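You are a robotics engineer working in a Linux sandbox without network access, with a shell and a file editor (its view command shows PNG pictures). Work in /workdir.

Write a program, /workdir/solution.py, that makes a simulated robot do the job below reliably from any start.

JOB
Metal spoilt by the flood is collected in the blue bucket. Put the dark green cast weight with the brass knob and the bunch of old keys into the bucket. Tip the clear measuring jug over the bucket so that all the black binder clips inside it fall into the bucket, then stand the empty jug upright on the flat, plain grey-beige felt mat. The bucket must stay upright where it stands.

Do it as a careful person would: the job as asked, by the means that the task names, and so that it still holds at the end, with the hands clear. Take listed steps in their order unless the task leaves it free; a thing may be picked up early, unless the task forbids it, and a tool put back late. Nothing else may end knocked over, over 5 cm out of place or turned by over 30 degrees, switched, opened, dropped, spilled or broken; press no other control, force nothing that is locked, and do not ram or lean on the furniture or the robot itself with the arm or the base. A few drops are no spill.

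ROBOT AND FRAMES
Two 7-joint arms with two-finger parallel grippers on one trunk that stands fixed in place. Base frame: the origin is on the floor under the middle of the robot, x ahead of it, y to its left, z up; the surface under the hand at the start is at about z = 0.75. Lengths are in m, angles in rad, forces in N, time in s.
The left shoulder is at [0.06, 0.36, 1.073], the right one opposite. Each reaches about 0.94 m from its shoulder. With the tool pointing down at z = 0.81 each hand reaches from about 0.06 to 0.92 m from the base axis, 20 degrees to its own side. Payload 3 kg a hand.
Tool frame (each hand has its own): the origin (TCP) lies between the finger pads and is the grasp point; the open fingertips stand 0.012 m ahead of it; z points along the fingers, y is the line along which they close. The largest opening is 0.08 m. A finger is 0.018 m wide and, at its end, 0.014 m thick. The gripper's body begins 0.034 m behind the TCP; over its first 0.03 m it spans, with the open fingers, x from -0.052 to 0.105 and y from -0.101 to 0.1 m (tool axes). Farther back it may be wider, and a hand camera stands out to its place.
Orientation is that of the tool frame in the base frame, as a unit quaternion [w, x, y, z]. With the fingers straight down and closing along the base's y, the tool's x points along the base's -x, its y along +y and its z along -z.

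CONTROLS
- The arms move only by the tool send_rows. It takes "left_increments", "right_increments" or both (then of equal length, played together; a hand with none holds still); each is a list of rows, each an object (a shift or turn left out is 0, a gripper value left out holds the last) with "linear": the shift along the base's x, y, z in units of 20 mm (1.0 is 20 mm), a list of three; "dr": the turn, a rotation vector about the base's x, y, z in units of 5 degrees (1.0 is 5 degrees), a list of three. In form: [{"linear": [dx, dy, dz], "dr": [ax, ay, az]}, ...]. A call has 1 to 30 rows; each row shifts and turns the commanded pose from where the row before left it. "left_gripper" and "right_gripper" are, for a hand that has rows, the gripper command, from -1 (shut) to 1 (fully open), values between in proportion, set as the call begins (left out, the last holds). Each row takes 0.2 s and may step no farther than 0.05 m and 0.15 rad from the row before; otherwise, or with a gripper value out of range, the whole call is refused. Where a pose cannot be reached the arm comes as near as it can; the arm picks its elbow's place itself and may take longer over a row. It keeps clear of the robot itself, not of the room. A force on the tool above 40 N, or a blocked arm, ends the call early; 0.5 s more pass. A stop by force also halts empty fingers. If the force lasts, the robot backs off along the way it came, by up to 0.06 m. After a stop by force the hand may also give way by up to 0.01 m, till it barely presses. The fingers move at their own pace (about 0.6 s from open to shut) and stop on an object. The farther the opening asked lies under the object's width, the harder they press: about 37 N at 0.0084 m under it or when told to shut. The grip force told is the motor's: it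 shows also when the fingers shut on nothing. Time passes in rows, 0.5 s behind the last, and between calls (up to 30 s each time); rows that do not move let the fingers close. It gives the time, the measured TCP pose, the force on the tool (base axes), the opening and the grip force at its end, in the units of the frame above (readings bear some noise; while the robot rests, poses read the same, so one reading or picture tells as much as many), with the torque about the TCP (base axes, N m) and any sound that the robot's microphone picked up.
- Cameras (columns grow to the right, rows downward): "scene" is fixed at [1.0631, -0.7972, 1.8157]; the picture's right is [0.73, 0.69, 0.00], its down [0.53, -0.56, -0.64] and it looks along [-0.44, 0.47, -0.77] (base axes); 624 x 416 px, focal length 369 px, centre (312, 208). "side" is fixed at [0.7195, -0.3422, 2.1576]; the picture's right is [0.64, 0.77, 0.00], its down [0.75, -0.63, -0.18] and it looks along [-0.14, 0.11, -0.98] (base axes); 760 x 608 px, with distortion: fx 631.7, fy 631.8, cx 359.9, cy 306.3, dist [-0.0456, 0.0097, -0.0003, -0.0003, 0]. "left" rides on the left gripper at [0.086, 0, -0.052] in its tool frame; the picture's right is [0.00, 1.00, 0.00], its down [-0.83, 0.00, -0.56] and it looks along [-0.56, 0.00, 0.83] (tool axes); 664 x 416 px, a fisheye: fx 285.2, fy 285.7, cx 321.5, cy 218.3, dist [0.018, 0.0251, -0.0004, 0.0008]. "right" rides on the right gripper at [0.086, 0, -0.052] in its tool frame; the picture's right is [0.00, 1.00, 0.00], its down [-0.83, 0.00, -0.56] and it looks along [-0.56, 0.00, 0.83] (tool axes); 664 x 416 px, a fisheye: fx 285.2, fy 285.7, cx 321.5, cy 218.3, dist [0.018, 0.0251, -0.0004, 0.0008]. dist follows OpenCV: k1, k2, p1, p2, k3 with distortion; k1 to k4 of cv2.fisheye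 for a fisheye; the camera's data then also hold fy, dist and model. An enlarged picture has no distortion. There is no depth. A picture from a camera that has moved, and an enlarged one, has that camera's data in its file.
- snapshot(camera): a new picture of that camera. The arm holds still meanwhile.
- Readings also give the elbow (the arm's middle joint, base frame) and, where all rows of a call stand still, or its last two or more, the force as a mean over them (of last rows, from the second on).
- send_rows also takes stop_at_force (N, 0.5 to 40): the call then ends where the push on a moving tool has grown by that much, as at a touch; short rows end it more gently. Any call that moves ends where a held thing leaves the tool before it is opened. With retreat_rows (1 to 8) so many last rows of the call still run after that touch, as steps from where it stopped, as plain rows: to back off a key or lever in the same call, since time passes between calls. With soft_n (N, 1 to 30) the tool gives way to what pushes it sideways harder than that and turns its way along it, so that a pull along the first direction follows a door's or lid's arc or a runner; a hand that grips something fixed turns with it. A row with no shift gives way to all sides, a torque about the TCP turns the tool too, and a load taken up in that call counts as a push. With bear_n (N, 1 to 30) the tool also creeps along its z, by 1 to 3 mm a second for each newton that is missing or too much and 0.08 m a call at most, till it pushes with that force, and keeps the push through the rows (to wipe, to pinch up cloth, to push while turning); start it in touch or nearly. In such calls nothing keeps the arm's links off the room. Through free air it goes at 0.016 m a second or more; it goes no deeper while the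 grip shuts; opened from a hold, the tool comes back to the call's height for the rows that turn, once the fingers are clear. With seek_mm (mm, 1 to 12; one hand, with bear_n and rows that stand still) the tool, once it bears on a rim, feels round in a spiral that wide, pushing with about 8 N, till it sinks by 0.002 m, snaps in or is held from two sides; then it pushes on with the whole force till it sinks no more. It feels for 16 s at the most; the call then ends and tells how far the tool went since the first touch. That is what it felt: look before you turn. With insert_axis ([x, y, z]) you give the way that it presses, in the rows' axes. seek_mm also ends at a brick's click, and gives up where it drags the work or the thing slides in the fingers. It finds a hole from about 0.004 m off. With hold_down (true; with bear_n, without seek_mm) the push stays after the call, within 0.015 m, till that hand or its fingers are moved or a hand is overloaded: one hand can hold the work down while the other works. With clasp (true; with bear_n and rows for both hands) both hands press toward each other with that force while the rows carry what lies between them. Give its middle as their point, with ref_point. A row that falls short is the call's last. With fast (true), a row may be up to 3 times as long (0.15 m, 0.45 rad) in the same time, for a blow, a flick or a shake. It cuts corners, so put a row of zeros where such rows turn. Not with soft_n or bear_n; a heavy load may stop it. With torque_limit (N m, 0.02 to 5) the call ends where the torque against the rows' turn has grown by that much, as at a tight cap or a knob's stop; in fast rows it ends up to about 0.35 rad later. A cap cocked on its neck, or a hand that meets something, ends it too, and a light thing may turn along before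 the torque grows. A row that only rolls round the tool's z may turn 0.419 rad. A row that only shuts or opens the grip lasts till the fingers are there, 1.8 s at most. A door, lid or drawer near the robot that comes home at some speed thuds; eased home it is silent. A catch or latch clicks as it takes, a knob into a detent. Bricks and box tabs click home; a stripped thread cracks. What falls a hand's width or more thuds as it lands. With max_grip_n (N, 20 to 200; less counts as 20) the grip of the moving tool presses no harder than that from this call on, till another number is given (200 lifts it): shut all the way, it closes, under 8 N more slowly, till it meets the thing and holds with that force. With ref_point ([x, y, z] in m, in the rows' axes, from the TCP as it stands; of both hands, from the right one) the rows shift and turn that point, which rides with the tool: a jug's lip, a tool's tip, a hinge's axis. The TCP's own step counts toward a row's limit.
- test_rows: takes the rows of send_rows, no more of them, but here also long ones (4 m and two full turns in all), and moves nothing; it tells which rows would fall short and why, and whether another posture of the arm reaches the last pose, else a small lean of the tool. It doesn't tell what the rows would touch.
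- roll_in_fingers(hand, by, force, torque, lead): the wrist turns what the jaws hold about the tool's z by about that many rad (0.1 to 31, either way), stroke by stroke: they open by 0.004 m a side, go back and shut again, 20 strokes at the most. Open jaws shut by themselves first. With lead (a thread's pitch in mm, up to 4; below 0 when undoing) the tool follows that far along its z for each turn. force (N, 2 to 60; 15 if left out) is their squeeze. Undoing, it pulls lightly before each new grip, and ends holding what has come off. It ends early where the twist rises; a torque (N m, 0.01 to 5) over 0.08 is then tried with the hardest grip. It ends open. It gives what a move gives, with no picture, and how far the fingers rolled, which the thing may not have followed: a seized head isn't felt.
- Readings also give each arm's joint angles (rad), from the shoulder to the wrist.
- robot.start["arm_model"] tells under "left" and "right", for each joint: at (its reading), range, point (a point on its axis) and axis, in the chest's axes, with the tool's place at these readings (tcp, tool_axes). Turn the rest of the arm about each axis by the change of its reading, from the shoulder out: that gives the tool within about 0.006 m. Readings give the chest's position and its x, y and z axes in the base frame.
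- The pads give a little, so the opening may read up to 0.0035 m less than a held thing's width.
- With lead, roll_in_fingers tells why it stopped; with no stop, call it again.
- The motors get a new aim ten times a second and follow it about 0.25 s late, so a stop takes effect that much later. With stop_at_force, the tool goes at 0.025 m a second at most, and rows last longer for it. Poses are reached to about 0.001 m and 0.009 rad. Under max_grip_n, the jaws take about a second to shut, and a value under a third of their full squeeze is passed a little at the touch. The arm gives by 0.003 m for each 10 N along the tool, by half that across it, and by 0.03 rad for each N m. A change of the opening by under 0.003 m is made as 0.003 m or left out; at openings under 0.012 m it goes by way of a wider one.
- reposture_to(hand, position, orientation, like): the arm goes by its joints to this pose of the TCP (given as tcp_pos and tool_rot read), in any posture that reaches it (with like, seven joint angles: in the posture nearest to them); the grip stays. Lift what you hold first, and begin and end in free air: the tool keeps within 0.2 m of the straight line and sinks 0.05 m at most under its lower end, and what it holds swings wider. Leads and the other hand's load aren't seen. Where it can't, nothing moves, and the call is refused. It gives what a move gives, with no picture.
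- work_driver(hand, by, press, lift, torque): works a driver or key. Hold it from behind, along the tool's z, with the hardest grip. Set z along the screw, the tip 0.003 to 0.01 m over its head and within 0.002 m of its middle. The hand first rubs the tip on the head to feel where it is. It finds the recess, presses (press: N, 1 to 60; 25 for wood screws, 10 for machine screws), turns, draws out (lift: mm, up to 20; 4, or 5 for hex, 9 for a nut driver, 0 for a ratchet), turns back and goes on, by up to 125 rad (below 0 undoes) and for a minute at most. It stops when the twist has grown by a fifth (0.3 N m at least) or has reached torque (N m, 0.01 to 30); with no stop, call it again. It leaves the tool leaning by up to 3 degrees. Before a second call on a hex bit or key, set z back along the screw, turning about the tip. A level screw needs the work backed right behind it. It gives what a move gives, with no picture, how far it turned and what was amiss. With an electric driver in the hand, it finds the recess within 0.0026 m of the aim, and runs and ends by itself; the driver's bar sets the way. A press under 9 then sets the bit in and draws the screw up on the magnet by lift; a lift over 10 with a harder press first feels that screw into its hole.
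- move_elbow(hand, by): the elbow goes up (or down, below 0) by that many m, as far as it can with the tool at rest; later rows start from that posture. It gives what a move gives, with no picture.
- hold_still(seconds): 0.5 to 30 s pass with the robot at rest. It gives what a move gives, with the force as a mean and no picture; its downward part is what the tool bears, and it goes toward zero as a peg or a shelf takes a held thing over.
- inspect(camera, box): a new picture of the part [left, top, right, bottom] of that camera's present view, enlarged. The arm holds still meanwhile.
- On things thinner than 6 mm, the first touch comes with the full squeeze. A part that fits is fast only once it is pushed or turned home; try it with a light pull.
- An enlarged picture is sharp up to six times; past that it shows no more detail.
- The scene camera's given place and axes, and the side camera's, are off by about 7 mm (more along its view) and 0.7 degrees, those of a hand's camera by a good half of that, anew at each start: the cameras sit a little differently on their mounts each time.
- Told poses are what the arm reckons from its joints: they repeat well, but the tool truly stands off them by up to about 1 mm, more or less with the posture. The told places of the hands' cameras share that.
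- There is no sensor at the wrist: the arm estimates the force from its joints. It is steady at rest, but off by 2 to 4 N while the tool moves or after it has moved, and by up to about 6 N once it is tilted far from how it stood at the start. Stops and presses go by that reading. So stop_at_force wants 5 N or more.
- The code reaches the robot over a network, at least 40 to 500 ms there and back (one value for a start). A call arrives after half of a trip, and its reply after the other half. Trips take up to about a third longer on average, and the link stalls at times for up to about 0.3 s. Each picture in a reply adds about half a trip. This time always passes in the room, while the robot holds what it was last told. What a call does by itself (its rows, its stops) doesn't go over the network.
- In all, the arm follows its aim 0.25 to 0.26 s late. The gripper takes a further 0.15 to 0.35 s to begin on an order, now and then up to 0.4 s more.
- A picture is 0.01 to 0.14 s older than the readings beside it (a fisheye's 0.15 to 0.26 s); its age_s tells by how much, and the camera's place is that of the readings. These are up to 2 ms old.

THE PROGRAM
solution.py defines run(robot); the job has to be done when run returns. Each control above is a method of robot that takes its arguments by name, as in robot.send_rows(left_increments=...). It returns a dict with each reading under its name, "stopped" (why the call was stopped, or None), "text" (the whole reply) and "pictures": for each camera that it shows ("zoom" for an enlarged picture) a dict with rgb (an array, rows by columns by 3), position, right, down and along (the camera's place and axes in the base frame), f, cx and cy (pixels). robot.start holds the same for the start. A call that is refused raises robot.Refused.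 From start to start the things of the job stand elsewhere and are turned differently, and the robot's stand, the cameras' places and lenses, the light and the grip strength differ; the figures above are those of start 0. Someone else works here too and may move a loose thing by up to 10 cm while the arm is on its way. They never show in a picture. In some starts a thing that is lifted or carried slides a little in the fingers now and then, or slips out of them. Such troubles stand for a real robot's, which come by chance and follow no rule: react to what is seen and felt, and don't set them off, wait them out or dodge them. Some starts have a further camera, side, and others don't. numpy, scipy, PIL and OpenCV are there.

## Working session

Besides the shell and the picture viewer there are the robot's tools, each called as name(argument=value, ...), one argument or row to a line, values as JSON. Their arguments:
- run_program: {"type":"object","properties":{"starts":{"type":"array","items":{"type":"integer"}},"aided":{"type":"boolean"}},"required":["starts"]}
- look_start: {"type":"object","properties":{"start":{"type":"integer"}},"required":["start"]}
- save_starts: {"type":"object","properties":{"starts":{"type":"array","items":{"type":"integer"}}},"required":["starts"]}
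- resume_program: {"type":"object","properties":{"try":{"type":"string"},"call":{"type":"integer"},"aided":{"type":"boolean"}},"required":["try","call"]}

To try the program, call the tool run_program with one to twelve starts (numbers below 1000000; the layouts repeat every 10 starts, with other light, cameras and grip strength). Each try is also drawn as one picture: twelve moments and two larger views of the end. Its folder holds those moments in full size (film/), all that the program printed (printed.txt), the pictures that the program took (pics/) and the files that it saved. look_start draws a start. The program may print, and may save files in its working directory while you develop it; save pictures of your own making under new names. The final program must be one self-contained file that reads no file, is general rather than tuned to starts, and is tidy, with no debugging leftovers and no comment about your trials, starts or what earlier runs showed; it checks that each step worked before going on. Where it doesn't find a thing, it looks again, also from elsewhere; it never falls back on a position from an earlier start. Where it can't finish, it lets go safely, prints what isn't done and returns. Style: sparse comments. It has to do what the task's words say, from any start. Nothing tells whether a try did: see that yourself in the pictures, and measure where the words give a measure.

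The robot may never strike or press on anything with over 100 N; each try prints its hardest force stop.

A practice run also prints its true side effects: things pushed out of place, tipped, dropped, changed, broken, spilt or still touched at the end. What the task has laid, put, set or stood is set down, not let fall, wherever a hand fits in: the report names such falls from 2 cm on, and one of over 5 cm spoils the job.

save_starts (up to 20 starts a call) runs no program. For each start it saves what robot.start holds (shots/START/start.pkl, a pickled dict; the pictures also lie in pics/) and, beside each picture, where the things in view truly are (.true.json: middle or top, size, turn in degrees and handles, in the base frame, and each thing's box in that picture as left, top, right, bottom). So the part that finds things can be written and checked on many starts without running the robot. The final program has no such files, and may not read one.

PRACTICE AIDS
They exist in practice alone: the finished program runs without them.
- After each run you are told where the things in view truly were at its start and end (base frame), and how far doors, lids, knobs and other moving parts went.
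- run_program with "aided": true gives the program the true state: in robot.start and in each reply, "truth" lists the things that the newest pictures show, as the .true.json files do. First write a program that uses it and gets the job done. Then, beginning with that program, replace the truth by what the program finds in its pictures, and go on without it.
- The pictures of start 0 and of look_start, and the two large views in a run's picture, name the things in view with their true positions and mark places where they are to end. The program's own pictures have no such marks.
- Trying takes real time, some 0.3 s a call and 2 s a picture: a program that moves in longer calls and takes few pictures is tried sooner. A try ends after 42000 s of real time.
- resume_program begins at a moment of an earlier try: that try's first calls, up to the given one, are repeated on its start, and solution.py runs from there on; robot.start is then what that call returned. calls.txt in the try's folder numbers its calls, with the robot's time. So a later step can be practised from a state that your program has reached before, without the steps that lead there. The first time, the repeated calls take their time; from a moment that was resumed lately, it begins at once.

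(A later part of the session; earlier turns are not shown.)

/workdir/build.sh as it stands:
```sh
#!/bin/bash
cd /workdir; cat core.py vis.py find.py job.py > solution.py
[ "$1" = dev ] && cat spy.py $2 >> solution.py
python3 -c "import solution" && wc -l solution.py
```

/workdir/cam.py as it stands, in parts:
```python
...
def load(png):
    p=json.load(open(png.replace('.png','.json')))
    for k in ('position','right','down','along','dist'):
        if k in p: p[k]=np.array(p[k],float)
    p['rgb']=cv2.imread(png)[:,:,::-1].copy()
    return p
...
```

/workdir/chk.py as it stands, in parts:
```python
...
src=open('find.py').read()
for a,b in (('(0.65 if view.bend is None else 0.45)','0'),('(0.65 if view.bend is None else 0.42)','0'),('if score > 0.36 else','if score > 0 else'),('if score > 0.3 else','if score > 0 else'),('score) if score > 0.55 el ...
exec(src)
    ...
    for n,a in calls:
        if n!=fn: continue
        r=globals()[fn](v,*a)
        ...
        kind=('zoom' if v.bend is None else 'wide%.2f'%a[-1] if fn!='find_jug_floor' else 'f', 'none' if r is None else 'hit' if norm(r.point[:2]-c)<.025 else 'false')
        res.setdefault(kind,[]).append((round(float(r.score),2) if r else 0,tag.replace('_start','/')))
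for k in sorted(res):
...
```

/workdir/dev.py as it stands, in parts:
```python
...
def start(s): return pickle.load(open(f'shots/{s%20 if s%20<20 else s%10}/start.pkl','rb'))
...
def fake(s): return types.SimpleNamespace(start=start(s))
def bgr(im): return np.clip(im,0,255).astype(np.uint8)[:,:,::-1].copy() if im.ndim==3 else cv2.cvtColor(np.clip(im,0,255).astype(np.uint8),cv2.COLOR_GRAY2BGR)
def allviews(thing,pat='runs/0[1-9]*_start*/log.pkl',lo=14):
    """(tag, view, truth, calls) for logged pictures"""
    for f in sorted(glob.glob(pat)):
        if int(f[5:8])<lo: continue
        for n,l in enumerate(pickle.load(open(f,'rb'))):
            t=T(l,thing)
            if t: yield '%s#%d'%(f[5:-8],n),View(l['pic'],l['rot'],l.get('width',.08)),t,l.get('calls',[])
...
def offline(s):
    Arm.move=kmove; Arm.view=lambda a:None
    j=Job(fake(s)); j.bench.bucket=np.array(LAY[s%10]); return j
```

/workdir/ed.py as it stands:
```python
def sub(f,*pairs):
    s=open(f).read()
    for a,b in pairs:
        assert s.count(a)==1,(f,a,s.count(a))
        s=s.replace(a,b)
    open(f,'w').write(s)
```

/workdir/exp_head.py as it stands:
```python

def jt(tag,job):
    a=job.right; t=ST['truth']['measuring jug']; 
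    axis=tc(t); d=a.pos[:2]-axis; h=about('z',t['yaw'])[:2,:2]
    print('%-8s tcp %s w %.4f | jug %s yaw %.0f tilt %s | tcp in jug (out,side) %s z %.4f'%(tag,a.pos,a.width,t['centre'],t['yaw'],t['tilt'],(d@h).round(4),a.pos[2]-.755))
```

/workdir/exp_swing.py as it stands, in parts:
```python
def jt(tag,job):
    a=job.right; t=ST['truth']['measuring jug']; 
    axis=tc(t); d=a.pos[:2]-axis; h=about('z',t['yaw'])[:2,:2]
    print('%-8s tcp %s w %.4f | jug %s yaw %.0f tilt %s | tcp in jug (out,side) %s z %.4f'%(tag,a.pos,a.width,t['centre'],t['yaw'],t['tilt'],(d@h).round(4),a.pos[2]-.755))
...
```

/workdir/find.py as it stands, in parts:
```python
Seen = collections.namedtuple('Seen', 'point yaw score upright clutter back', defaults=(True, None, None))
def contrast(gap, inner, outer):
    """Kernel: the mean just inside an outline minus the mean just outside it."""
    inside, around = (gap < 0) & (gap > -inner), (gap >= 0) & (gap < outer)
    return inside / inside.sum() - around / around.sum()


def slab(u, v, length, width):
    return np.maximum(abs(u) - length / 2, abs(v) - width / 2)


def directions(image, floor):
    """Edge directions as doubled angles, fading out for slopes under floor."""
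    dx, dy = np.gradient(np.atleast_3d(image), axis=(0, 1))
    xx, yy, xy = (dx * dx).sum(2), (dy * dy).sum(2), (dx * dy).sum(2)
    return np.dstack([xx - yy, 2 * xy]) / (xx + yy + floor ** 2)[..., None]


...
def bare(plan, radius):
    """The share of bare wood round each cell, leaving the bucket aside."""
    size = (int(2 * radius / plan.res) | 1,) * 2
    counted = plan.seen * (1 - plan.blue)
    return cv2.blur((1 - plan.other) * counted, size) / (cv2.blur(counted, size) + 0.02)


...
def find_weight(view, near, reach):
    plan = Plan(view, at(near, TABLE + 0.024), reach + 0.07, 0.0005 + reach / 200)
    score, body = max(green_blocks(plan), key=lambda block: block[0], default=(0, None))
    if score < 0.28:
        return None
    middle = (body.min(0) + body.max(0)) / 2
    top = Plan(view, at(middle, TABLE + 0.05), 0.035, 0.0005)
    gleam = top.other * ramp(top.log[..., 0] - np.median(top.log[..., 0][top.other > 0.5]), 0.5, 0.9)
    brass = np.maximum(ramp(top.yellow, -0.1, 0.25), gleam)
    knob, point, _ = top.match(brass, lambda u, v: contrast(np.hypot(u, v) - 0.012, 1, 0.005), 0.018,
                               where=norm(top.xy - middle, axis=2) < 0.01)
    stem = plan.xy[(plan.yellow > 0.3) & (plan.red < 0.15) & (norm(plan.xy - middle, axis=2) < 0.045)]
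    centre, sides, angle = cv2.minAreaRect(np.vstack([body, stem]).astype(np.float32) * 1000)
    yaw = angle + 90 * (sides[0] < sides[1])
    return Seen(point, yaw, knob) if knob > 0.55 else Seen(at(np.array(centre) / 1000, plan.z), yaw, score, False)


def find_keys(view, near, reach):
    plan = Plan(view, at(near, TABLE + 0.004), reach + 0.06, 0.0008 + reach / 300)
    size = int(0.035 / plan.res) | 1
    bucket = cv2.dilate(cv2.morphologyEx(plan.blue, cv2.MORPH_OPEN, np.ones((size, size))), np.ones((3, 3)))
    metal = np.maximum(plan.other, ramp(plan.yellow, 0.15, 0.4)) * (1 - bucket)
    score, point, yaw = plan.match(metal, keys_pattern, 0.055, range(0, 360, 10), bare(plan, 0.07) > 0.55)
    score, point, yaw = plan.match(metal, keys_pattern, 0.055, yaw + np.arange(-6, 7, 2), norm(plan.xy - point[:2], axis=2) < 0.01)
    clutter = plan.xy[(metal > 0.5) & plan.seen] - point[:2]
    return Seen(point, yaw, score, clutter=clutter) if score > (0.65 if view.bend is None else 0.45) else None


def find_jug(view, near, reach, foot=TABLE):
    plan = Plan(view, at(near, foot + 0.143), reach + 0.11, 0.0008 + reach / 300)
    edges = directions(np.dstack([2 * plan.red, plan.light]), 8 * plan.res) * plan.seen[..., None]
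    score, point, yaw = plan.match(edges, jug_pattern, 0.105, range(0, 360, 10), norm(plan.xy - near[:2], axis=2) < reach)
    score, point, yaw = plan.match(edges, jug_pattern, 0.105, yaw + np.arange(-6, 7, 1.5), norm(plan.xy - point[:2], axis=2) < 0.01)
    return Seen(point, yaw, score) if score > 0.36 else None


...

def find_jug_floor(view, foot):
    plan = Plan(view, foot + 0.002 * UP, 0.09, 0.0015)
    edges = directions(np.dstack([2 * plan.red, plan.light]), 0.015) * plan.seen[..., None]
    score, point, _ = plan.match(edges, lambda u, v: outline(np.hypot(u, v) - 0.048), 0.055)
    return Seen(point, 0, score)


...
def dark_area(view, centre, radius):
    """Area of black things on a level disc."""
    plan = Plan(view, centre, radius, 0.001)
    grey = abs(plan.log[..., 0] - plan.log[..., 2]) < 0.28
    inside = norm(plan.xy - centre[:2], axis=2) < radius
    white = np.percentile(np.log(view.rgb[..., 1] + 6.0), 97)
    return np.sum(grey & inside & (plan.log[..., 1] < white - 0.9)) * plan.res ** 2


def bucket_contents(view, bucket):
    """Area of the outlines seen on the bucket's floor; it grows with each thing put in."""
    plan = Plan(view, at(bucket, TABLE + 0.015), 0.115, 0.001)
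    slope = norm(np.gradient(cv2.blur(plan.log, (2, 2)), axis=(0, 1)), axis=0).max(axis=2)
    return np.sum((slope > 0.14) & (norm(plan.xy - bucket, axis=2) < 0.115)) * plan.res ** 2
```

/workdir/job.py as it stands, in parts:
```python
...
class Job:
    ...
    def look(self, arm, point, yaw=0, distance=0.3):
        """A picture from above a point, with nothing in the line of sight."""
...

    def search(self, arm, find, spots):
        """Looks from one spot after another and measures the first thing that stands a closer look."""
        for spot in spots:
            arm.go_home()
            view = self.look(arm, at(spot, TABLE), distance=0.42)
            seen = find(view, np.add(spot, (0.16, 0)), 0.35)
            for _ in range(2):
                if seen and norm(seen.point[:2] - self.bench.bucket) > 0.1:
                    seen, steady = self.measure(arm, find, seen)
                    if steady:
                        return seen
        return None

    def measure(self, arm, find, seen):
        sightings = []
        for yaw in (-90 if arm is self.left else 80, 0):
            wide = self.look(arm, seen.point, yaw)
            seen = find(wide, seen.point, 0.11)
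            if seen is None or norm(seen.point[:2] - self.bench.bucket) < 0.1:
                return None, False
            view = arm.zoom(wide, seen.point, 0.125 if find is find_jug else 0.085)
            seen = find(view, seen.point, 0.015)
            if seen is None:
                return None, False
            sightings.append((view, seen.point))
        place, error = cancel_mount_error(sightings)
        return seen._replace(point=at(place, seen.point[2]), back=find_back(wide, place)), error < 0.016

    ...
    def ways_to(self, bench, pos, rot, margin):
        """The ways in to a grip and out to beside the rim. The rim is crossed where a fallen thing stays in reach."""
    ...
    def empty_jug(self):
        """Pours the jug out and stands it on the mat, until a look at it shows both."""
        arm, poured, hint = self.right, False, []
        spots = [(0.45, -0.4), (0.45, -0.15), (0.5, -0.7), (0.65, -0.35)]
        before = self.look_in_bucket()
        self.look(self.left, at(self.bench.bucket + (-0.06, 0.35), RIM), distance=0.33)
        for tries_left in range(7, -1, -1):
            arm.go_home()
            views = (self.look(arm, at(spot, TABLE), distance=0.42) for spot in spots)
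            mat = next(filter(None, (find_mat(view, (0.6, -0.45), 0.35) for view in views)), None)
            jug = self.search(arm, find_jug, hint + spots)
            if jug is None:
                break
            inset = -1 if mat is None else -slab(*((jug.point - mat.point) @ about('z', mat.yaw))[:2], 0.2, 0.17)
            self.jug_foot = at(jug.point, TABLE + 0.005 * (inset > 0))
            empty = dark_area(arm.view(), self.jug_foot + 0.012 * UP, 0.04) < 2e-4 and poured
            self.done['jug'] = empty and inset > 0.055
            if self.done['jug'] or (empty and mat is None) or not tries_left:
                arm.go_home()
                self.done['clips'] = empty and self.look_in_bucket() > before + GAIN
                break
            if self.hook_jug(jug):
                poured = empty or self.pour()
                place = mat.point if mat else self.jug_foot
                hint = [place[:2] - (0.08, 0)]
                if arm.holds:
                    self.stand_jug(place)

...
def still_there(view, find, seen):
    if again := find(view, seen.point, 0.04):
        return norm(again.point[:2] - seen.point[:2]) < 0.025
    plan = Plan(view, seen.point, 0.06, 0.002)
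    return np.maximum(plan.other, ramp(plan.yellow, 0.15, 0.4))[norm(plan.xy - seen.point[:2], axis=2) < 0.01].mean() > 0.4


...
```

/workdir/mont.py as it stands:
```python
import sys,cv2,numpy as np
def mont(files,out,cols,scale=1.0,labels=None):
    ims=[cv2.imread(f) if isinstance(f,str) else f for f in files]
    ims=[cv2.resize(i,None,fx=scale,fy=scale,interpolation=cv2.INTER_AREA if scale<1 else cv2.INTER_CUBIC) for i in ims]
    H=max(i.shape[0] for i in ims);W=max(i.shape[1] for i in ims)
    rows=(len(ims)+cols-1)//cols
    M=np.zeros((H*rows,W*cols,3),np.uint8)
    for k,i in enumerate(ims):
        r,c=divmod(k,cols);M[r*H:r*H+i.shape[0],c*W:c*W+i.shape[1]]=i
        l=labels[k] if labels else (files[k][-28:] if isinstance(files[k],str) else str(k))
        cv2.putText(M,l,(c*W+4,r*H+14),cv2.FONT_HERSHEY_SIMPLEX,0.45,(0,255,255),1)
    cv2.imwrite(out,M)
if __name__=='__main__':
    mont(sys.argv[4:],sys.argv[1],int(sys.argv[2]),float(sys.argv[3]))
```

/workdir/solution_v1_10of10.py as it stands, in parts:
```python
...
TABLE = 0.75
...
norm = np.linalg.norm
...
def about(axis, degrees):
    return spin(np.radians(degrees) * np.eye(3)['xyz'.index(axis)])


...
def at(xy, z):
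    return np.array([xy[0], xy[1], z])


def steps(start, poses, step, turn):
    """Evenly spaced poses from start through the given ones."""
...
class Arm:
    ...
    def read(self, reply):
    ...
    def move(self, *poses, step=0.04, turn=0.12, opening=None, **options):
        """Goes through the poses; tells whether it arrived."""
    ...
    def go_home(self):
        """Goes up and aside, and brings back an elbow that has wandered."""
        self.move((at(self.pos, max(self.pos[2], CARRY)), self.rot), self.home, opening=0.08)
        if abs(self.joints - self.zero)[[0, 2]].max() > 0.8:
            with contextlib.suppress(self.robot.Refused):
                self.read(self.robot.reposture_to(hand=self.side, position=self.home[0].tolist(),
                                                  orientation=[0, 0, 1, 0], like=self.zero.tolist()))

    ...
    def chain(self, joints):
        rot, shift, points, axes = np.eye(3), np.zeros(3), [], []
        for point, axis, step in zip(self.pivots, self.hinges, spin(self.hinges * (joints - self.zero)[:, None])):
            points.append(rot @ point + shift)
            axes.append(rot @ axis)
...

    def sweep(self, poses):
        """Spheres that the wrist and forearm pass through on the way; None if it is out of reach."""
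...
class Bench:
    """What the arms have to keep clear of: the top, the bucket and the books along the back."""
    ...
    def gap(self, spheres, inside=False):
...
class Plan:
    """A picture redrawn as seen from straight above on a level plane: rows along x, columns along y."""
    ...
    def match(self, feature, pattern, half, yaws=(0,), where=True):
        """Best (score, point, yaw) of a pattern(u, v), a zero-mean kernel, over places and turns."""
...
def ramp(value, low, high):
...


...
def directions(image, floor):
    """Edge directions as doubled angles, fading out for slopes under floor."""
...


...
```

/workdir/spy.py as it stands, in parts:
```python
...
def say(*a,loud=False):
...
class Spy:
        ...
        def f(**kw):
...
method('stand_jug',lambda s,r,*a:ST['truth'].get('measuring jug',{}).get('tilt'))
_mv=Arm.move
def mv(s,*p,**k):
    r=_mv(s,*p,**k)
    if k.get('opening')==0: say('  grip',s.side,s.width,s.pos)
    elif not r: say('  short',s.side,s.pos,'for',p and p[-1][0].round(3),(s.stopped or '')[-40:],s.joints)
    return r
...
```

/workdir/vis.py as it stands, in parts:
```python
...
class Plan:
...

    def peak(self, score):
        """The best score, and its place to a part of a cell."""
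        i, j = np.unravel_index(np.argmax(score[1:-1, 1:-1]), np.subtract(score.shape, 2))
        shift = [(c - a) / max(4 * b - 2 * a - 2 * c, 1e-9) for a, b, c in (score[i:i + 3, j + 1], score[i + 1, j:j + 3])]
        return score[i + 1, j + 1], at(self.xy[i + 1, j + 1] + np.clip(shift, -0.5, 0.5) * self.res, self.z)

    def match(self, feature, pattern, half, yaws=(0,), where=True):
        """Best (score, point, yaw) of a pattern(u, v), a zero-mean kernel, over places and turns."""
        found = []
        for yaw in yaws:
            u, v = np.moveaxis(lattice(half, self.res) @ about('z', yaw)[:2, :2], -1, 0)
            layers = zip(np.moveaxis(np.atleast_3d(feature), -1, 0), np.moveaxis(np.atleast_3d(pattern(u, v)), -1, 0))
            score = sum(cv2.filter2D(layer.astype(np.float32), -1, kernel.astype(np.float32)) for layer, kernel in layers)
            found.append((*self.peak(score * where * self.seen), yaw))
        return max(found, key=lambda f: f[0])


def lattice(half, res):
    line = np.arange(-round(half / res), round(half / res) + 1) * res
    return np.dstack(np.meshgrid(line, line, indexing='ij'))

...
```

```bash
cd /workdir && cat > ev_jug.py <<'E'
from dev import *
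import sys, multiprocessing as mp
cv2.setNumThreads(1)
def felt(plan): return plan.other * (1 - plan.blue) * ramp(plan.light, 0.1, 0.3) * ramp(plan.yellow, -0.32, -0.22)
def feats(plan):
    res=plan.res; img=np.dstack([2*plan.red,plan.light]).astype(np.float32)
    e=directions(img,8*res)*plan.seen[...,None]
    yield 'base',e
    smooth=cv2.GaussianBlur(plan.log,(0,0),.004/res)
    step=norm(np.gradient(smooth,axis=(0,1)),axis=0).max(2)/res*.01
    for s in (.25,.5): yield 'step%.2f'%s, e/(1+(step/s)**4)[...,None]
def one(x):
    tag,view,t,a=x; near,reach=a[:2]; near=np.array(near)
    c=np.array(t['centre'][:2])-.015*about('z',t['yaw'])[:2,0]
    half,res=reach+.11,.0008+reach/300
    plan=Plan(view,at(near,TABLE+.143),half,res)
    size=(int(.09/res)|1,)*2
    ground=cv2.blur(np.maximum(1-plan.other,felt(plan))*plan.seen,size)
    inr=norm(plan.xy-near[:2],axis=2)<reach; true=norm(plan.xy-c,axis=2)<.02
    out=dict(tag=tag,kind='zoom' if view.bend is None else 'w%.2f'%reach,mat=t['centre'][2]>.825)
    has=(inr&true&plan.seen).sum()>.5*np.pi*min(.02,reach)**2/res**2 and t['tilt']<5 and t['centre'][2]<.83
    far=norm(plan.xy-c,axis=2)>.04
    for name,edges in feats(plan):
        if has:
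            s,p,_=plan.match(edges,jug_pattern,.105,t['yaw']+180+np.arange(-6,7,6),inr&true); out['t'+name]=s
            out['g']=ground.ravel()[np.argmin(norm(plan.xy-p[:2],axis=2))]
        if (inr&far).any():
            s,p,_=plan.match(edges,jug_pattern,.105,range(0,360,15),inr&far&(ground>.3)); out['f'+name]=s; out['p'+name]=p[:2].round(2)
    return out
jobs=[(tag,v,t,a) for tag,v,t,calls in allviews('measuring jug',lo=15) for n,a in calls if n=='find_jug' and (a[1]>.2 or int(tag[:3])>=22) and not ('start58' in tag and int(tag.split('#')[1])>40)]
print(len(jobs))
with mp.Pool() as P: R=P.map(one,jobs)
for kind in ('w0.35','w0.11','zoom'):
    print(kind,'ground',np.sort([r['g'] for r in R if r['kind']==kind and 'g' in r])[:6])
    for name in ('base','step0.25','step0.50'):
        for mat in (0,1):
            x=[r['t'+name] for r in R if r['kind']==kind and r['mat']==mat and 'g' in r]
            print('  ',name,'mat' if mat else 'wood',len(x),np.sort(x)[:3],np.median(x).round(2),end='')
        k='f'+name; x=sorted([r for r in R if r['kind']==kind and k in r],key=lambda r:-r[k])
        print('\n        false',[(round(float(r[k]),2),r['tag'].replace('_start','/'),r['p'+name].tolist()) for r in x[:3]])
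E
time python3 ev_jug.py
```

```text
221
w0.35 ground [0.522 0.565 0.585 0.618 0.625 0.649]
   base wood 23 [0.452 0.482 0.522] 0.61   base mat 26 [0.323 0.34  0.435] 0.56
        false [(0.49, '026/55#29', [0.66, -0.42]), (0.42, '026/59#17', [0.44, -0.5]), (0.42, '020/49#37', [0.43, -0.51])]
   step0.25 wood 23 [0.234 0.259 0.26 ] 0.32   step0.25 mat 26 [0.166 0.249 0.25 ] 0.42
        false [(0.28, '026/51#17', [0.75, -0.58]), (0.27, '020/47#28', [0.61, -0.25]), (0.27, '022/108#47', [0.58, -0.71])]
   step0.50 wood 23 [0.394 0.407 0.412] 0.5   step0.50 mat 26 [0.242 0.319 0.375] 0.54
        false [(0.33, '026/55#29', [0.66, -0.42]), (0.32, '026/51#17', [0.75, -0.58]), (0.32, '026/57#6', [0.6, -0.25])]
w0.11 ground [0.594 0.601 0.603 0.613 0.615 0.644]
   base wood 26 [0.686 0.687 0.694] 0.75   base mat 20 [0.527 0.545 0.549] 0.6
        false [(0.45, '026/55#34', [0.76, -0.99]), (0.4, '026/55#32', [0.8, -1.01]), (0.38, '026/55#38', [0.76, -1.01])]
   step0.25 wood 26 [0.221 0.246 0.247] 0.31   step0.25 mat 20 [0.296 0.301 0.322] 0.4
        false [(0.2, '026/58#9', [0.78, -0.07]), (0.19, '026/52#7', [0.65, -0.13]), (0.18, '026/58#18', [0.79, -0.75])]
   step0.50 wood 26 [0.509 0.541 0.549] 0.59   step0.50 mat 20 [0.489 0.505 0.51 ] 0.53
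        false [(0.31, '026/58#36', [0.77, -1.01]), (0.3, '026/55#20', [0.77, -0.93]), (0.29, '022/108#59', [0.76, -1.01])]
zoom ground [0.45  0.466 0.53  0.544 0.616 0.619]
   base wood 26 [0.573 0.583 0.593] 0.65   base mat 20 [0.407 0.454 0.467] 0.53
        false [(0.36, '026/55#39', [0.76, -1.01]), (0.32, '026/55#33', [0.79, -1.01]), (0.31, '026/55#35', [0.76, -0.99])]
   step0.25 wood 26 [0.185 0.21  0.213] 0.28   step0.25 mat 20 [0.28  0.285 0.286] 0.36
        false [(0.15, '026/55#33', [0.8, -1.02]), (0.11, '026/55#39', [0.74, -1.02]), (0.09, '026/55#35', [0.77, -1.0])]
   step0.50 wood 26 [0.43  0.469 0.473] 0.54   step0.50 mat 20 [0.387 0.415 0.432] 0.48
        false [(0.21, '026/55#33', [0.8, -1.01]), (0.21, '026/55#39', [0.74, -1.01]), (0.14, '026/55#35', [0.77, -0.99])]
real	1m28.977s
user	2m47.038s
sys	0m1.234s
```

```bash
cd /workdir && python3 - <<'E'
from ed import sub
s=open('find.py').read()
a=s.index('def find_jug(view'); b=s.index('def find_jug_floor')
new='''def felt(plan):
    return plan.other * (1 - plan.blue) * ramp(plan.light, 0.1, 0.3) * ramp(plan.yellow, -0.32, -0.22)


def find_jug(view, near, reach):
    """The jug is clear: its rim is a faint line, and wood or felt shows through it."""
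    plan = Plan(view, at(near, TABLE + 0.143), reach + 0.11, 0.0008 + reach / 300)
    faint = 1 / (1 + (slope(cv2.GaussianBlur(plan.log, (0, 0), 0.004 / plan.res)) / (50 * plan.res)) ** 4)
    edges = directions(np.dstack([2 * plan.red, plan.light]), 8 * plan.res) * (faint * plan.seen)[..., None]
    ground = cv2.blur(np.maximum(1 - plan.other, felt(plan)) * plan.seen, (int(0.09 / plan.res) | 1,) * 2)
    score, point, yaw = plan.match_turned(edges, jug_pattern, 0.105, (ground > 0.3) & plan.within(near, reach))
    return Seen(point, yaw, score) if score > 0.3 else None


def find_mat(view, near, reach):
    plan = Plan(view, at(near, TABLE + 0.005), reach + 0.15, 0.003)
    score, point, yaw = plan.match(np.where(plan.seen, felt(plan), 0.3),
                                   lambda u, v: contrast(slab(u, v, 0.2, 0.17), 1, 0.015), 0.155, range(0, 180, 6))
    return Seen(point, yaw, score) if score > 0.55 else None


'''
open('find.py','w').write(s[:a]+new+s[b:])
sub('find.py',
('''def directions(image, floor):''','''def slope(image):
    return norm(np.gradient(image, axis=(0, 1)), axis=0).max(axis=2)


def directions(image, floor):'''),
('''    slope = norm(np.gradient(cv2.blur(plan.log, (2, 2)), axis=(0, 1)), axis=0).max(axis=2)
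    return np.sum((slope > 0.14) & (norm(plan.xy - bucket, axis=2) < 0.115)) * plan.res ** 2''',
'''    return np.sum((slope(cv2.blur(plan.log, (2, 2))) > 0.14) & plan.within(bucket, 0.115)) * plan.res ** 2'''),
('''    inside = norm(plan.xy - centre[:2], axis=2) < radius
''',''),
('grey & inside &','grey & plan.within(centre, radius) &'),
('''    score, point, yaw = plan.match(metal, keys_pattern, 0.055, range(0, 360, 10), bare(plan, 0.07) > 0.55)
    score, point, yaw = plan.match(metal, keys_pattern, 0.055, yaw + np.arange(-6, 7, 2), norm(plan.xy - point[:2], axis=2) < 0.01)
''','''    score, point, yaw = plan.match_turned(metal, keys_pattern, 0.055, bare(plan, 0.07) > 0.55)
'''),
('where=norm(top.xy - middle, axis=2) < 0.01)','where=top.within(middle, 0.01))'),
('(norm(plan.xy - middle, axis=2) < 0.045)]','plan.within(middle, 0.045)]'),
)
sub('vis.py',
('''    def peak(self, score):''','''    def within(self, point, radius):
        return norm(self.xy - point[:2], axis=2) < radius

    def peak(self, score):'''),
('''        shift = [(c - a) / max(4 * b - 2 * a - 2 * c, 1e-9) for a, b, c in (score[i:i + 3, j + 1], score[i + 1, j:j + 3])]
''','''        lines = score[i:i + 3, j + 1], score[i + 1, j:j + 3]
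        shift = [(c - a) / max(4 * b - 2 * a - 2 * c, 1e-9) for a, b, c in lines]
'''),
('''        found = []
        for yaw in yaws:''','''        found, layers = [], cv2.split(feature.astype(np.float32))
        for yaw in yaws:'''),
('''            layers = zip(np.moveaxis(np.atleast_3d(feature), -1, 0), np.moveaxis(np.atleast_3d(pattern(u, v)), -1, 0))
            score = sum(cv2.filter2D(layer.astype(np.float32), -1, kernel.astype(np.float32)) for layer, kernel in layers)
''','''            kernels = cv2.split(pattern(u, v).astype(np.float32))
            score = sum(cv2.filter2D(layer, -1, kernel) for layer, kernel in zip(layers, kernels))
'''),
('''        return max(found, key=lambda f: f[0])
''','''        return max(found, key=lambda f: f[0])

    def match_turned(self, feature, pattern, half, where):
        _, point, yaw = self.match(feature, pattern, half, range(0, 360, 10), where)
        return self.match(feature, pattern, half, yaw + np.arange(-6, 7, 1.5), where & self.within(point, 0.01))
'''))
sub('job.py',
('''    def search(self, arm, find, spots):
        """Looks from one spot after another and measures the first thing that stands a closer look."""
        for spot in spots:
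            arm.go_home()
            view = self.look(arm, at(spot, TABLE), distance=0.42)
            seen = find(view, np.add(spot, (0.16, 0)), 0.35)
            for _ in range(2):''','''    def survey(self, arm, find, spots):
        for spot in spots:
            arm.go_home()
            yield find(self.look(arm, at(spot, TABLE), distance=0.42), np.add(spot, (0.16, 0)), 0.35)

    def search(self, arm, find, spots, guess=None):
        """Looks from one spot after another and measures the first thing that stands a closer look."""
        for seen in itertools.chain([guess], self.survey(arm, find, spots)):
            for _ in range(2):'''),
("arm, poured, hint = self.right, False, []","arm, poured, guess = self.right, False, None"),
('''            arm.go_home()
            views = (self.look(arm, at(spot, TABLE), distance=0.42) for spot in spots)
            mat = next(filter(None, (find_mat(view, (0.6, -0.45), 0.35) for view in views)), None)
            jug = self.search(arm, find_jug, hint + spots)
''','''            mat = next(filter(None, self.survey(arm, find_mat, spots)), None)
            jug = self.search(arm, find_jug, spots, guess)
'''),
("                hint = [place[:2] - (0.08, 0)]\n","                guess = jug._replace(point=at(place, jug.point[2]))\n"),
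("[norm(plan.xy - seen.point[:2], axis=2) < 0.01].mean() > 0.4","[plan.within(seen.point, 0.01)].mean() > 0.4"),
)
E
sed -i "s/('if score > 0.36 else','if score > 0 else'),//; s/if n!=fn: continue/if n!=fn or (fn=='find_jug' and 'start58' in tag and int(tag.split('#')[1])>40): continue/" chk.py
sed -i "s/res.setdefault(kind,\[\]).append/kind[1]=='hit' and ERR.setdefault(kind,[]).append([*(r.point[:2]-c)*1000,(r.yaw-t['yaw']+90)%180-90]); res.setdefault(kind,[]).append/; s/^res={}/res={}; ERR={}/" chk.py
echo "for k in ERR: print(k,'err mean',np.mean(ERR[k],0),'std',np.std(ERR[k],0),'max',np.abs(ERR[k]).max(0))" >> chk.py
(python3 chk.py find_jug 20 > o1.txt &  python3 chk.py find_keys 20 > o2.txt; python3 chk.py find_mat 15 >> o2.txt; wait); cat o1.txt o2.txt
```

```text
('wide0.11', 'false') 29 median 0.22 0.32 026/58#36, 0.31 026/55#20, 0.3 026/55#24, 0.29 026/58#24,
('wide0.11', 'hit') 86 median 0.58 0.45 020/43#45, 0.47 020/41#39, 0.49 020/47#38, 0.49 026/55#43,
('wide0.35', 'false') 7 median 0.3 0.33 026/55#29, 0.32 022/108#49, 0.31 022/108#47, 0.3 022/108#52,
('wide0.35', 'hit') 48 median 0.54 0.32 026/55#31, 0.4 022/108#36, 0.4 026/53#26, 0.4 026/55#40,
('zoom', 'false') 3 median 0.21 0.21 026/55#39, 0.21 026/55#33, 0.15 026/55#35,
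('zoom', 'hit') 86 median 0.51 0.37 026/51#19, 0.4 020/41#40, 0.41 020/47#39, 0.42 020/43#46,
('zoom', 'none') 22 median 0 0 022/108#54, 0 022/108#56, 0 022/108#58, 0 022/108#60,
('wide0.35', 'hit') err mean [ 1.399 -2.428 -3.406] std [ 4.877  4.617 23.391] max [12.136 12.518 88.5  ]
('wide0.11', 'hit') err mean [ 1.033 -1.888  0.017] std [4.291 4.343 0.84 ] max [ 9.792 10.21   3.   ]
('zoom', 'hit') err mean [ 0.626 -0.964  1.128] std [4.097 4.4   6.562] max [10.529 12.216 61.   ]
('wide0.04', 'false') 1 median 0.84 0.84 020/45#20,
('wide0.04', 'hit') 19 median 0.84 0.76 020/43#21, 0.77 020/44#26, 0.79 020/41#21, 0.81 020/43#27,
('wide0.11', 'hit') 40 median 0.85 0.8 020/41#19, 0.82 020/43#25, 0.82 020/48#16, 0.82 020/49#16,
('wide0.35', 'hit') 20 median 0.77 0.62 020/41#16, 0.65 020/48#15, 0.69 020/47#15, 0.7 020/43#16,
('zoom', 'hit') 40 median 0.89 0.82 022/108#27, 0.85 020/41#20, 0.86 022/108#25, 0.87 020/43#20,
('wide0.35', 'hit') err mean [-0.273 -2.078  2.875] std [3.542 3.128 3.098] max [8.356 6.991 8.5  ]
('wide0.11', 'hit') err mean [-0.696 -0.439  1.738] std [2.699 2.949 0.894] max [7.127 6.669 3.5  ]
('zoom', 'hit') err mean [-0.073  0.019  1.913] std [2.761 2.817 0.865] max [6.224 6.823 4.   ]
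('wide0.04', 'hit') err mean [-0.278  2.348  1.368] std [6.324 3.634 2.083] max [18.68  14.586  5.5  ]
('wide0.35', 'false') 2 median 0.39 0.49 022/108#45, 0.39 022/108#44,
('wide0.35', 'hit') 71 median 0.89 0.66 016/6#36, 0.68 020/47#36, 0.73 026/56#16, 0.74 020/47#27,
('wide0.35', 'hit') err mean [-1.371 -1.76   0.423] std [4.022 4.762 1.37 ] max [ 9.746 11.458  2.   ]
```

```bash
cd /workdir && python3 - <<'E'
exec(open('dev.py').read())
out=[]
for tag,v,t,calls in allviews('measuring jug',lo=20):
    for n,a in calls:
        if n=='find_jug' and v.bend is None and t['tilt']<5:
            r=find_jug(v,*a)
            if r and norm(r.point[:2]-t['centre'][:2])<.04:
                d=(r.yaw-t['yaw'])%360-180
                out.append(d)
                if abs(d)>2.5: print(tag,round(d),round(r.score,2),t['centre'],t['yaw']); cv2.imwrite('m1.png',bgr(v.rgb)) if abs(d)>20 else 0
print(np.sort(np.abs(out))[-8:])
E
```

```text
020_start45#55 -3 0.5 [0.715, -0.545, 0.827] 160.0
026_start51#19 61 0.37 [0.674, -0.468, 0.827] 153.0
[ 1.5  1.5  1.5  1.5  2.   2.5  3.  61. ]
```

View /workdir/m1.png

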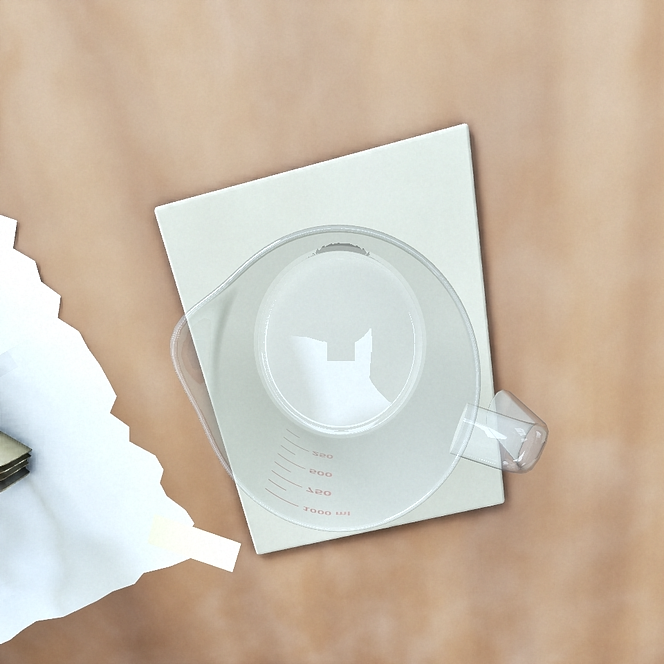

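```bash
cd /workdir
cat > exp_show.py <<'E'
def run(robot):
    print(robot.start.get('stopped')); print(robot.start['text'][:900])
    o=robot.snapshot(camera='scene')
    for t in o['truth']:
        if t['name'] in('bucket','bunch of keys','bench weight'): print(t['name'],t['centre'],t['yaw'])
E
cp exp_show.py solution.py
```

```text
(no output)
```

resume_program(
  try="021_start106",
  call=46,
  aided=true,
)

```text
start 106: the program ran to its end; ended at 82 s after 1 calls; force stops 0; side effects: bucket/bail is still touched; picture: runs/027_start106/film.png
truly, at the start (base frame, m): bench weight middle [0.536, 0.248, 0.777], turned -132.0 degrees; bucket middle [0.599, -0.026, 0.882], turned 98.0 degrees; bunch of keys middle [0.695, 0.24, 0.753], turned -175.0 degrees; measuring jug middle [0.635, -0.417, 0.822], turned 180.0 degrees; binder clip middle [0.667, -0.417, 0.762], turned -90.0 degrees; binder clip middle [0.643, -0.417, 0.778], turned -90.0 degrees; pressing felt middle [0.498, -0.641, 0.752], turned -83.0 degrees; bucket handle middle [0.73, -0.007, 0.988], turned to 93.0 degrees (shut 93.0, open -93.0)
truly, at the end (base frame, m): bench weight middle [0.593, -0.038, 0.781], turned -132.0 degrees; bucket middle [0.593, -0.036, 0.882], turned 99.0 degrees; bunch of keys middle [0.695, 0.24, 0.753], turned -175.0 degrees; measuring jug middle [0.635, -0.417, 0.822], turned 180.0 degrees; binder clip middle [0.667, -0.417, 0.762], turned -90.0 degrees; binder clip middle [0.643, -0.417, 0.778], turned -90.0 degrees; pressing felt middle [0.498, -0.641, 0.752], turned -83.0 degrees; eraser middle [0.57, 0.363, 0.756], turned -90.0 degrees; fanned book middle [0.98, 0.338, 0.853], turned -71.0 degrees; bucket handle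 middle [0.725, -0.016, 0.988], turned to 93.0 degrees (shut 93.0, open -93.0); fanned book middle [1.01, -0.002, 0.865], turned -53.0 degrees; toppled book middle [1.018, 0.525, 0.765], turned -174.0 degrees; fanned book middle [1.12, 0.13, 0.855], turned -32.0 degrees
truly, parts that move: bucket handle turns from 93 (shut) to -93 (open) degrees: 93 at the start, 93 to 93 on the way, 93 at the end
None
time_s: 81.8
left_tcp_pos: [0.6965, 0.2404, 0.7652]
left_tool_rot: [0.007, 0.992, 0.07, -0.103]
left_force: [0.8, -0.2, 0.5]
left_moment: [-0.09, 0.04, 0.18]
left_gripper_width: 0.066
left_finger_force: 0.1
left_joint angles: [0.661, 0.962, -0.597, 1.566, 0.658, 1.037, -3.196]
left_elbow: [0.324, 0.2131, 1.1978]
right_tcp_pos: [0.4498, -0.4996, 1.2499]
right_tool_rot: [0.0, 0.0, 1.0, 0.0]
right_force: [-0.1, 0.8, 0.0]
right_moment: [0.06, 0.03, -0.09]
right_gripper_width: 0.08
right_finger_force: 0.1
right_joint angles: [0.009, -0.464, -0.269, 2.063, -0.12, 1.529, -0.229]
right_elbow: [-0.0098, -0.3832, 1.3909]
left joints allow a turn about the tool's z of: [1.222, -5.411]
the left forearm leant on something, up to 7 N
chest position: [-0.0002, 0.0001, 1.0731]
chest axes: [[1.0, 0.0, 0.0001], [0.0, 1.0, -0.0001], [-0.0001, 0.0001, 1.0]]
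bench weight [0.593, -0.038, 0.781] -132.0
bucket [0.593, -0.036, 0.882] 99.0
bunch of keys [0.695, 0.24, 0.753] -175.0
```

```bash
cd /workdir && python3 - <<'E'
exec(open('dev.py').read())
j=Job(fake(6)); a=j.left
def sph(a,joints):
    tip,tool,points,axes=a.chain(np.array(joints))
    inward = axes[5] * (1 if a.side == 'right' else -1)
    back = axes[4] * np.sign(axes[4] @ (points[3] - points[5]))
    return tip,points,inward,back,np.array([(*points[5] + x * inward + b * back, r) for x, b, r in ((0, 0, 0.055), (0.045, 0, 0.06), (0.085, 0, 0.058), (0.085, 0.07, 0.042),(0.075, 0.14, 0.042), (0.02, 0.22, 0.068), (0, 0.3, 0.065))])
tip,points,inward,back,S=sph(a,[0.661, 0.962, -0.597, 1.566, 0.658, 1.037, -3.196])
print(tip,points[3],points[5],inward,back)
for b in ((.599,-.026),(.593,-.036)):
    B=Bench(b,9); print([round(B.gap(s[None]),3) for s in S])
print(S, norm(S[:,:2]-(.593,-.036),axis=1))
print(start(6).keys())
E
grep -A3 "plan_pick" runs/022_start106/events.txt | cut -c1-150; grep -c leant runs/0*/events.txt | grep -v ":0"; cat shots/6/pics/000_scene.true.json | python3 -c "
import json,sys
for t in json.load(sys.stdin):
    if 'bucket' in t['name']: print(t)"
```

```text
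[0.696 0.241 0.765] [0.324 0.213 1.198] [0.654 0.23  0.986] [ 0.193 -0.981 -0.013] [-0.722 -0.151  0.676]
[np.float64(0.047), np.float64(0.002), np.float64(-0.03), np.float64(-0.019), np.float64(0.026), np.float64(0.075), np.float64(0.145)]
[np.float64(0.058), np.float64(0.013), np.float64(-0.019), np.float64(-0.012), np.float64(0.028), np.float64(0.079), np.float64(0.148)]
[[0.654 0.23  0.986 0.055]
 [0.663 0.186 0.985 0.06 ]
 [0.671 0.146 0.985 0.058]
 [0.62  0.136 1.032 0.042]
 [0.568 0.135 1.079 0.042]
 [0.499 0.177 1.134 0.068]
 [0.438 0.185 1.189 0.065]] [0.273 0.232 0.198 0.174 0.173 0.233 0.27 ]
dict_keys(['stopped', 'text', 'time_s', 'left_tcp_pos', 'left_tool_rot', 'left_force', 'left_moment', 'left_gripper_width', 'left_finger_force', 'left_joint angles', 'left_elbow', 'right_tcp_pos', 'right_tool_rot', 'right_force', 'right_moment', 'right_gripper_width', 'right_finger_force', 'right_joint angles', 'right_elbow', 'chest position', 'chest axes', 'pictures', 'arm_model'])
  18 plan_pick ('yaw-30 lean0', 'r 0.282', 'back 0.84', 4, 'skew -78', '') (cpu 0.0)
  21    #9 find_weight (0.04,) [0.531 0.249] y48 s0.66 err [-5.  1.]
  29   grip left 0.0235 [0.5357 0.2476 0.7957]
  34 pick (True, 0.0235) (cpu 0.1)
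--
  66 plan_pick ('yaw-172 lean0', 'r 0.286', 'back 0.94', 5, 'skew 0', '') (cpu 0.2)
  76    #20 find_keys (0.04,) [0.698 0.242] y184 s0.88 err [3. 2.]
  79   moved bunch of keys [0.695, 0.24] -175.0 -> [0.749, 0.314] -150.0 L [0.6958, 0.2389, 0.7713] R [0.4499, -0.4999, 1.2501]
  85   grip left 0.0 [0.6953 0.2392 0.7626]
--
 106 plan_pick ('yaw32 lean0', 'r 0.374', 'back 0.94', 4, 'skew 0', '') (cpu 0.0)
 110    #26 find_keys (0.04,) [0.746 0.31 ] y214 s0.84 err [-3. -4.]
 118   grip left 0.0495 [0.7484 0.3128 0.7623]
 122 pick (True, 0.0495) (cpu 0.2)Traceback (most recent call last):
  File "<string>", line 4, in <module>
    if 'bucket' in t['name']: print(t)
                   ~^^^^^^^^
TypeError: string indices must be integers, not 'str'
```

```bash
cd /workdir && python3 - <<'E'
import cv2,glob
f=cv2.imread(sorted(glob.glob('runs/027_start106/film/*.png'))[-1]); print(f.shape)
cv2.imwrite('m1.png',cv2.resize(f[90:330,320:600],None,fx=3.5,fy=3.5,interpolation=cv2.INTER_CUBIC))
E
```

```text
(400, 640, 3)
```

View /workdir/m1.png

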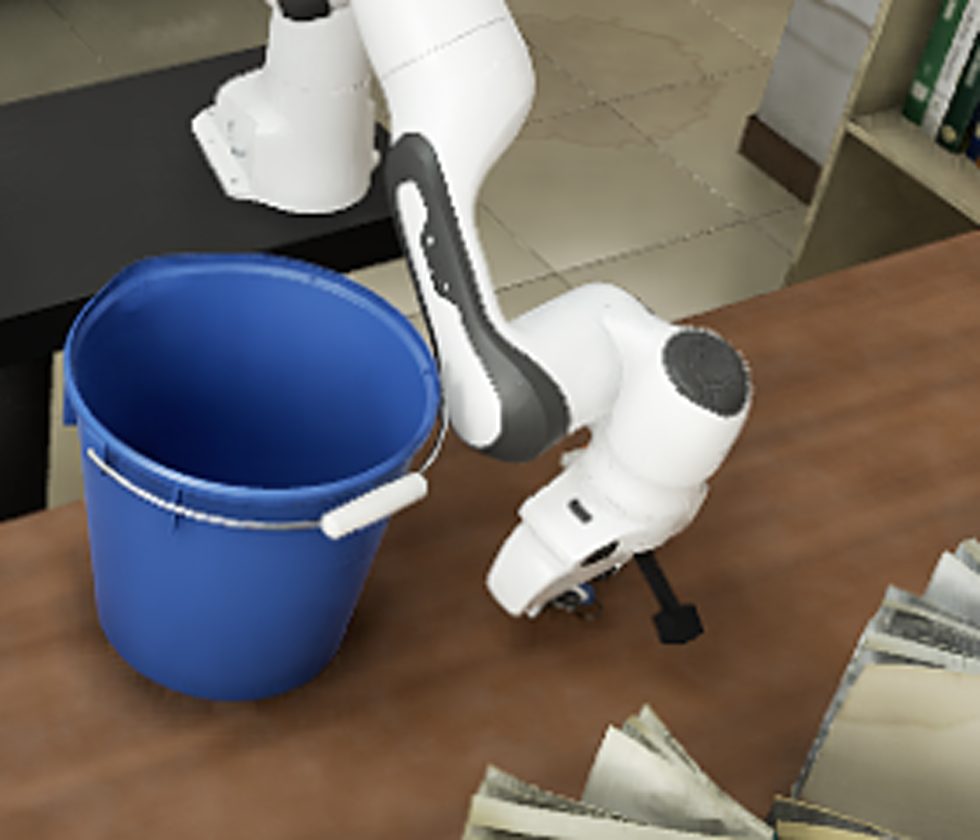

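```bash
cd /workdir && python3 - <<'E'
from ed import sub
sub('spy.py',('''    r=_mv(s,*p,**k)
''','''    g0=None
    if p and JOB:
        S=s.sweep(list(p)); 
        if S is not None: g0=S[-7:]
    r=_mv(s,*p,**k)
    if g0 is not None and r:
        g1=s.sweep([(s.pos,s.rot)])
        if g1 is not None:
            B=Bench(JOB[0].bench.bucket,9); d=norm(g1[-7:][2,:3]-g0[2,:3])
            if d>.008 or B.gap(g1,True)<.005: say('  posture',s.side,'off %.3f'%d,'gap %.3f -> %.3f'%(B.gap(g0,True),B.gap(g1,True)),s.pos,s.joints)
'''),
('_mv=Arm.move\n','''JOB=[]
_ji=Job.__init__
def ji(s,r): _ji(s,r); JOB.append(s)
Job.__init__=ji
_mv=Arm.move
'''))
E
cat exp_head.py > exp_p.py; cat >> exp_p.py <<'E'
def run(robot):
    job=Job(Spy(robot)); job.bench.bucket=np.array([.599,-.026]); a=job.left
    print(a.joints,a.limits.round(2))
    R=Rotation.from_quat([0.992, 0.07, -0.103,0.007]).as_matrix()
    wi,wo=job.ways_to(Bench(job.bench.bucket,.94),np.array([.6965,.2404,.762]),R,-.1)
    for w in ([a.home,*wi],wi):
        S=a.sweep(w); print(None if S is None else (job.bench.gap(S).round(3),S[-5].round(3)))
    for p in steps((a.pos,a.rot),[a.home,*wi[:-1]],.3,.8):
        S=a.sweep([p]); a.move(p); T=a.sweep([p]); print(a.pos,a.joints,(T[-5]-S[-5])[:3].round(3))
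    print(job.bench.gap(a.sweep(wi[-1:])))
E
./build.sh dev exp_p.py
```

```text
906 solution.py
```

resume_program(
  try="021_start106",
  call=41,
  aided=true,
)

```text
start 106: the program ran to its end; ended at 82 s after 8 calls; force stops 0; side effects: none; picture: runs/028_start106/film.png
truly, at the start (base frame, m): bench weight middle [0.536, 0.248, 0.777], turned -132.0 degrees; bucket middle [0.599, -0.026, 0.882], turned 98.0 degrees; bunch of keys middle [0.695, 0.24, 0.753], turned -175.0 degrees; measuring jug middle [0.635, -0.417, 0.822], turned 180.0 degrees; binder clip middle [0.667, -0.417, 0.762], turned -90.0 degrees; binder clip middle [0.643, -0.417, 0.778], turned -90.0 degrees; pressing felt middle [0.498, -0.641, 0.752], turned -83.0 degrees; bucket handle middle [0.73, -0.007, 0.988], turned to 93.0 degrees (shut 93.0, open -93.0)
truly, at the end (base frame, m): bench weight middle [0.596, -0.029, 0.781], turned -132.0 degrees; bucket middle [0.597, -0.026, 0.882], turned 98.0 degrees; bunch of keys middle [0.695, 0.24, 0.753], turned -175.0 degrees; measuring jug middle [0.635, -0.417, 0.822], turned 180.0 degrees; binder clip middle [0.667, -0.417, 0.762], turned -90.0 degrees; binder clip middle [0.643, -0.417, 0.778], turned -90.0 degrees; pressing felt middle [0.498, -0.641, 0.752], turned -83.0 degrees; eraser middle [0.57, 0.363, 0.756], turned -90.0 degrees; fanned book middle [0.98, 0.338, 0.853], turned -71.0 degrees; bucket handle middle [0.728, -0.007, 0.988], turned to 93.0 degrees (shut 93.0, open -93.0); fanned book middle [1.01, -0.002, 0.865], turned -53.0 degrees; fanned book middle [1.12, 0.13, 0.855], turned -32.0 degrees; toppled book middle [1.018, 0.525, 0.765], turned -174.0 degrees
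truly, parts that move: bucket handle turns from 93 (shut) to -93 (open) degrees: 93 at the start, 93 to 93 on the way, 93 at the end
[ 0.654  0.468 -0.592  1.552  0.267  1.21   0.017] [[-2.86 -1.73 -2.86  0.1  -2.86 -0.58 -3.65]
 [ 2.86  1.73  2.86  3.04  2.86  3.12  2.08]]
(np.float64(0.034), array([0.62 , 0.225, 0.99 , 0.058]))
(np.float64(-0.017), array([0.646, 0.169, 0.986, 0.058]))
[0.5867 0.3719 1.1518] [ 0.684 -0.143 -0.667  1.988 -0.098  1.265  0.052] [-0.001 -0.001  0.   ]
[0.4507 0.5003 1.2496] [ 0.527 -0.586 -0.63   2.049 -0.332  1.588 -0.023] [ 0.002 -0.    -0.   ]
[0.5127 0.4349 1.1688] [ 0.831 -0.49  -0.85   2.122 -0.293  1.388 -0.642] [-0.002  0.001  0.002]
[0.5801 0.3714 1.0853] [ 1.285 -0.154 -1.295  2.061 -0.04   1.215 -1.48 ] [ 0.002  0.    -0.   ]
[0.643  0.3065 1.0017] [ 0.925  0.443 -0.977  1.85   0.475  1.255 -2.482] [-0.002  0.001 -0.   ]
[0.7085 0.242  0.9214] [ 0.709  0.74  -0.707  1.529  0.527  1.276 -3.124] [ 0.    -0.001  0.001]
[0.71   0.2416 0.8213] [ 0.667  0.894 -0.639  1.532  0.616  1.131 -3.171] [ 0.002 -0.     0.001]
[0.7084 0.2424 0.8201] [ 0.668  0.892 -0.637  1.541  0.616  1.124 -3.173] [-0.002  0.    -0.002]
-0.029390540596080098
```

```bash
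cd /workdir && python3 - <<'E'
exec(open('dev.py').read())
j=offline(6); a=j.left
for J in ([0.654,0.468,-0.592,1.552,0.267,1.21,0.017],):
    a.joints=np.array(J); a.pos,a.rot=a.chain(a.joints)[:2]
    R=Rotation.from_quat([0.992, 0.07, -0.103,0.007]).as_matrix()
    wi,wo=j.ways_to(Bench(j.bench.bucket,.94),np.array([.6965,.2404,.762]),R,-.1)
    print(len(wi),a.sweep([a.home,*wi])[-5], a.sweep(wi)[-5])
    for p in steps((a.pos,a.rot),[a.home,*wi[-4:-1]],.3,.8):
        a.move(p); print(a.pos,a.joints)
E
```

```text
4 [0.62  0.225 0.99  0.058] [0.646 0.169 0.986 0.058]
[0.587 0.372 1.152] [ 0.717 -0.143 -0.7    1.985 -0.099  1.269  0.053]
[0.45 0.5  1.25] [ 0.55  -0.603 -0.642  2.052 -0.347  1.592 -0.009]
[0.515 0.436 1.168] [ 0.847 -0.495 -0.865  2.122 -0.302  1.384 -0.636]
[0.579 0.371 1.085] [ 1.326 -0.191 -1.323  2.064 -0.079  1.214 -1.448]
[0.644 0.307 1.003] [ 2.201 -0.558 -1.984  1.853 -0.41   1.229 -1.88 ]
[0.709 0.242 0.921] [ 2.553 -0.928 -2.105  1.513 -0.695  1.346 -2.448]
[0.709 0.242 0.821] [ 2.603 -1.061 -2.206  1.524 -0.786  1.206 -2.426]
[0.709 0.242 0.821] [ 2.603 -1.061 -2.206  1.524 -0.786  1.206 -2.426]
```

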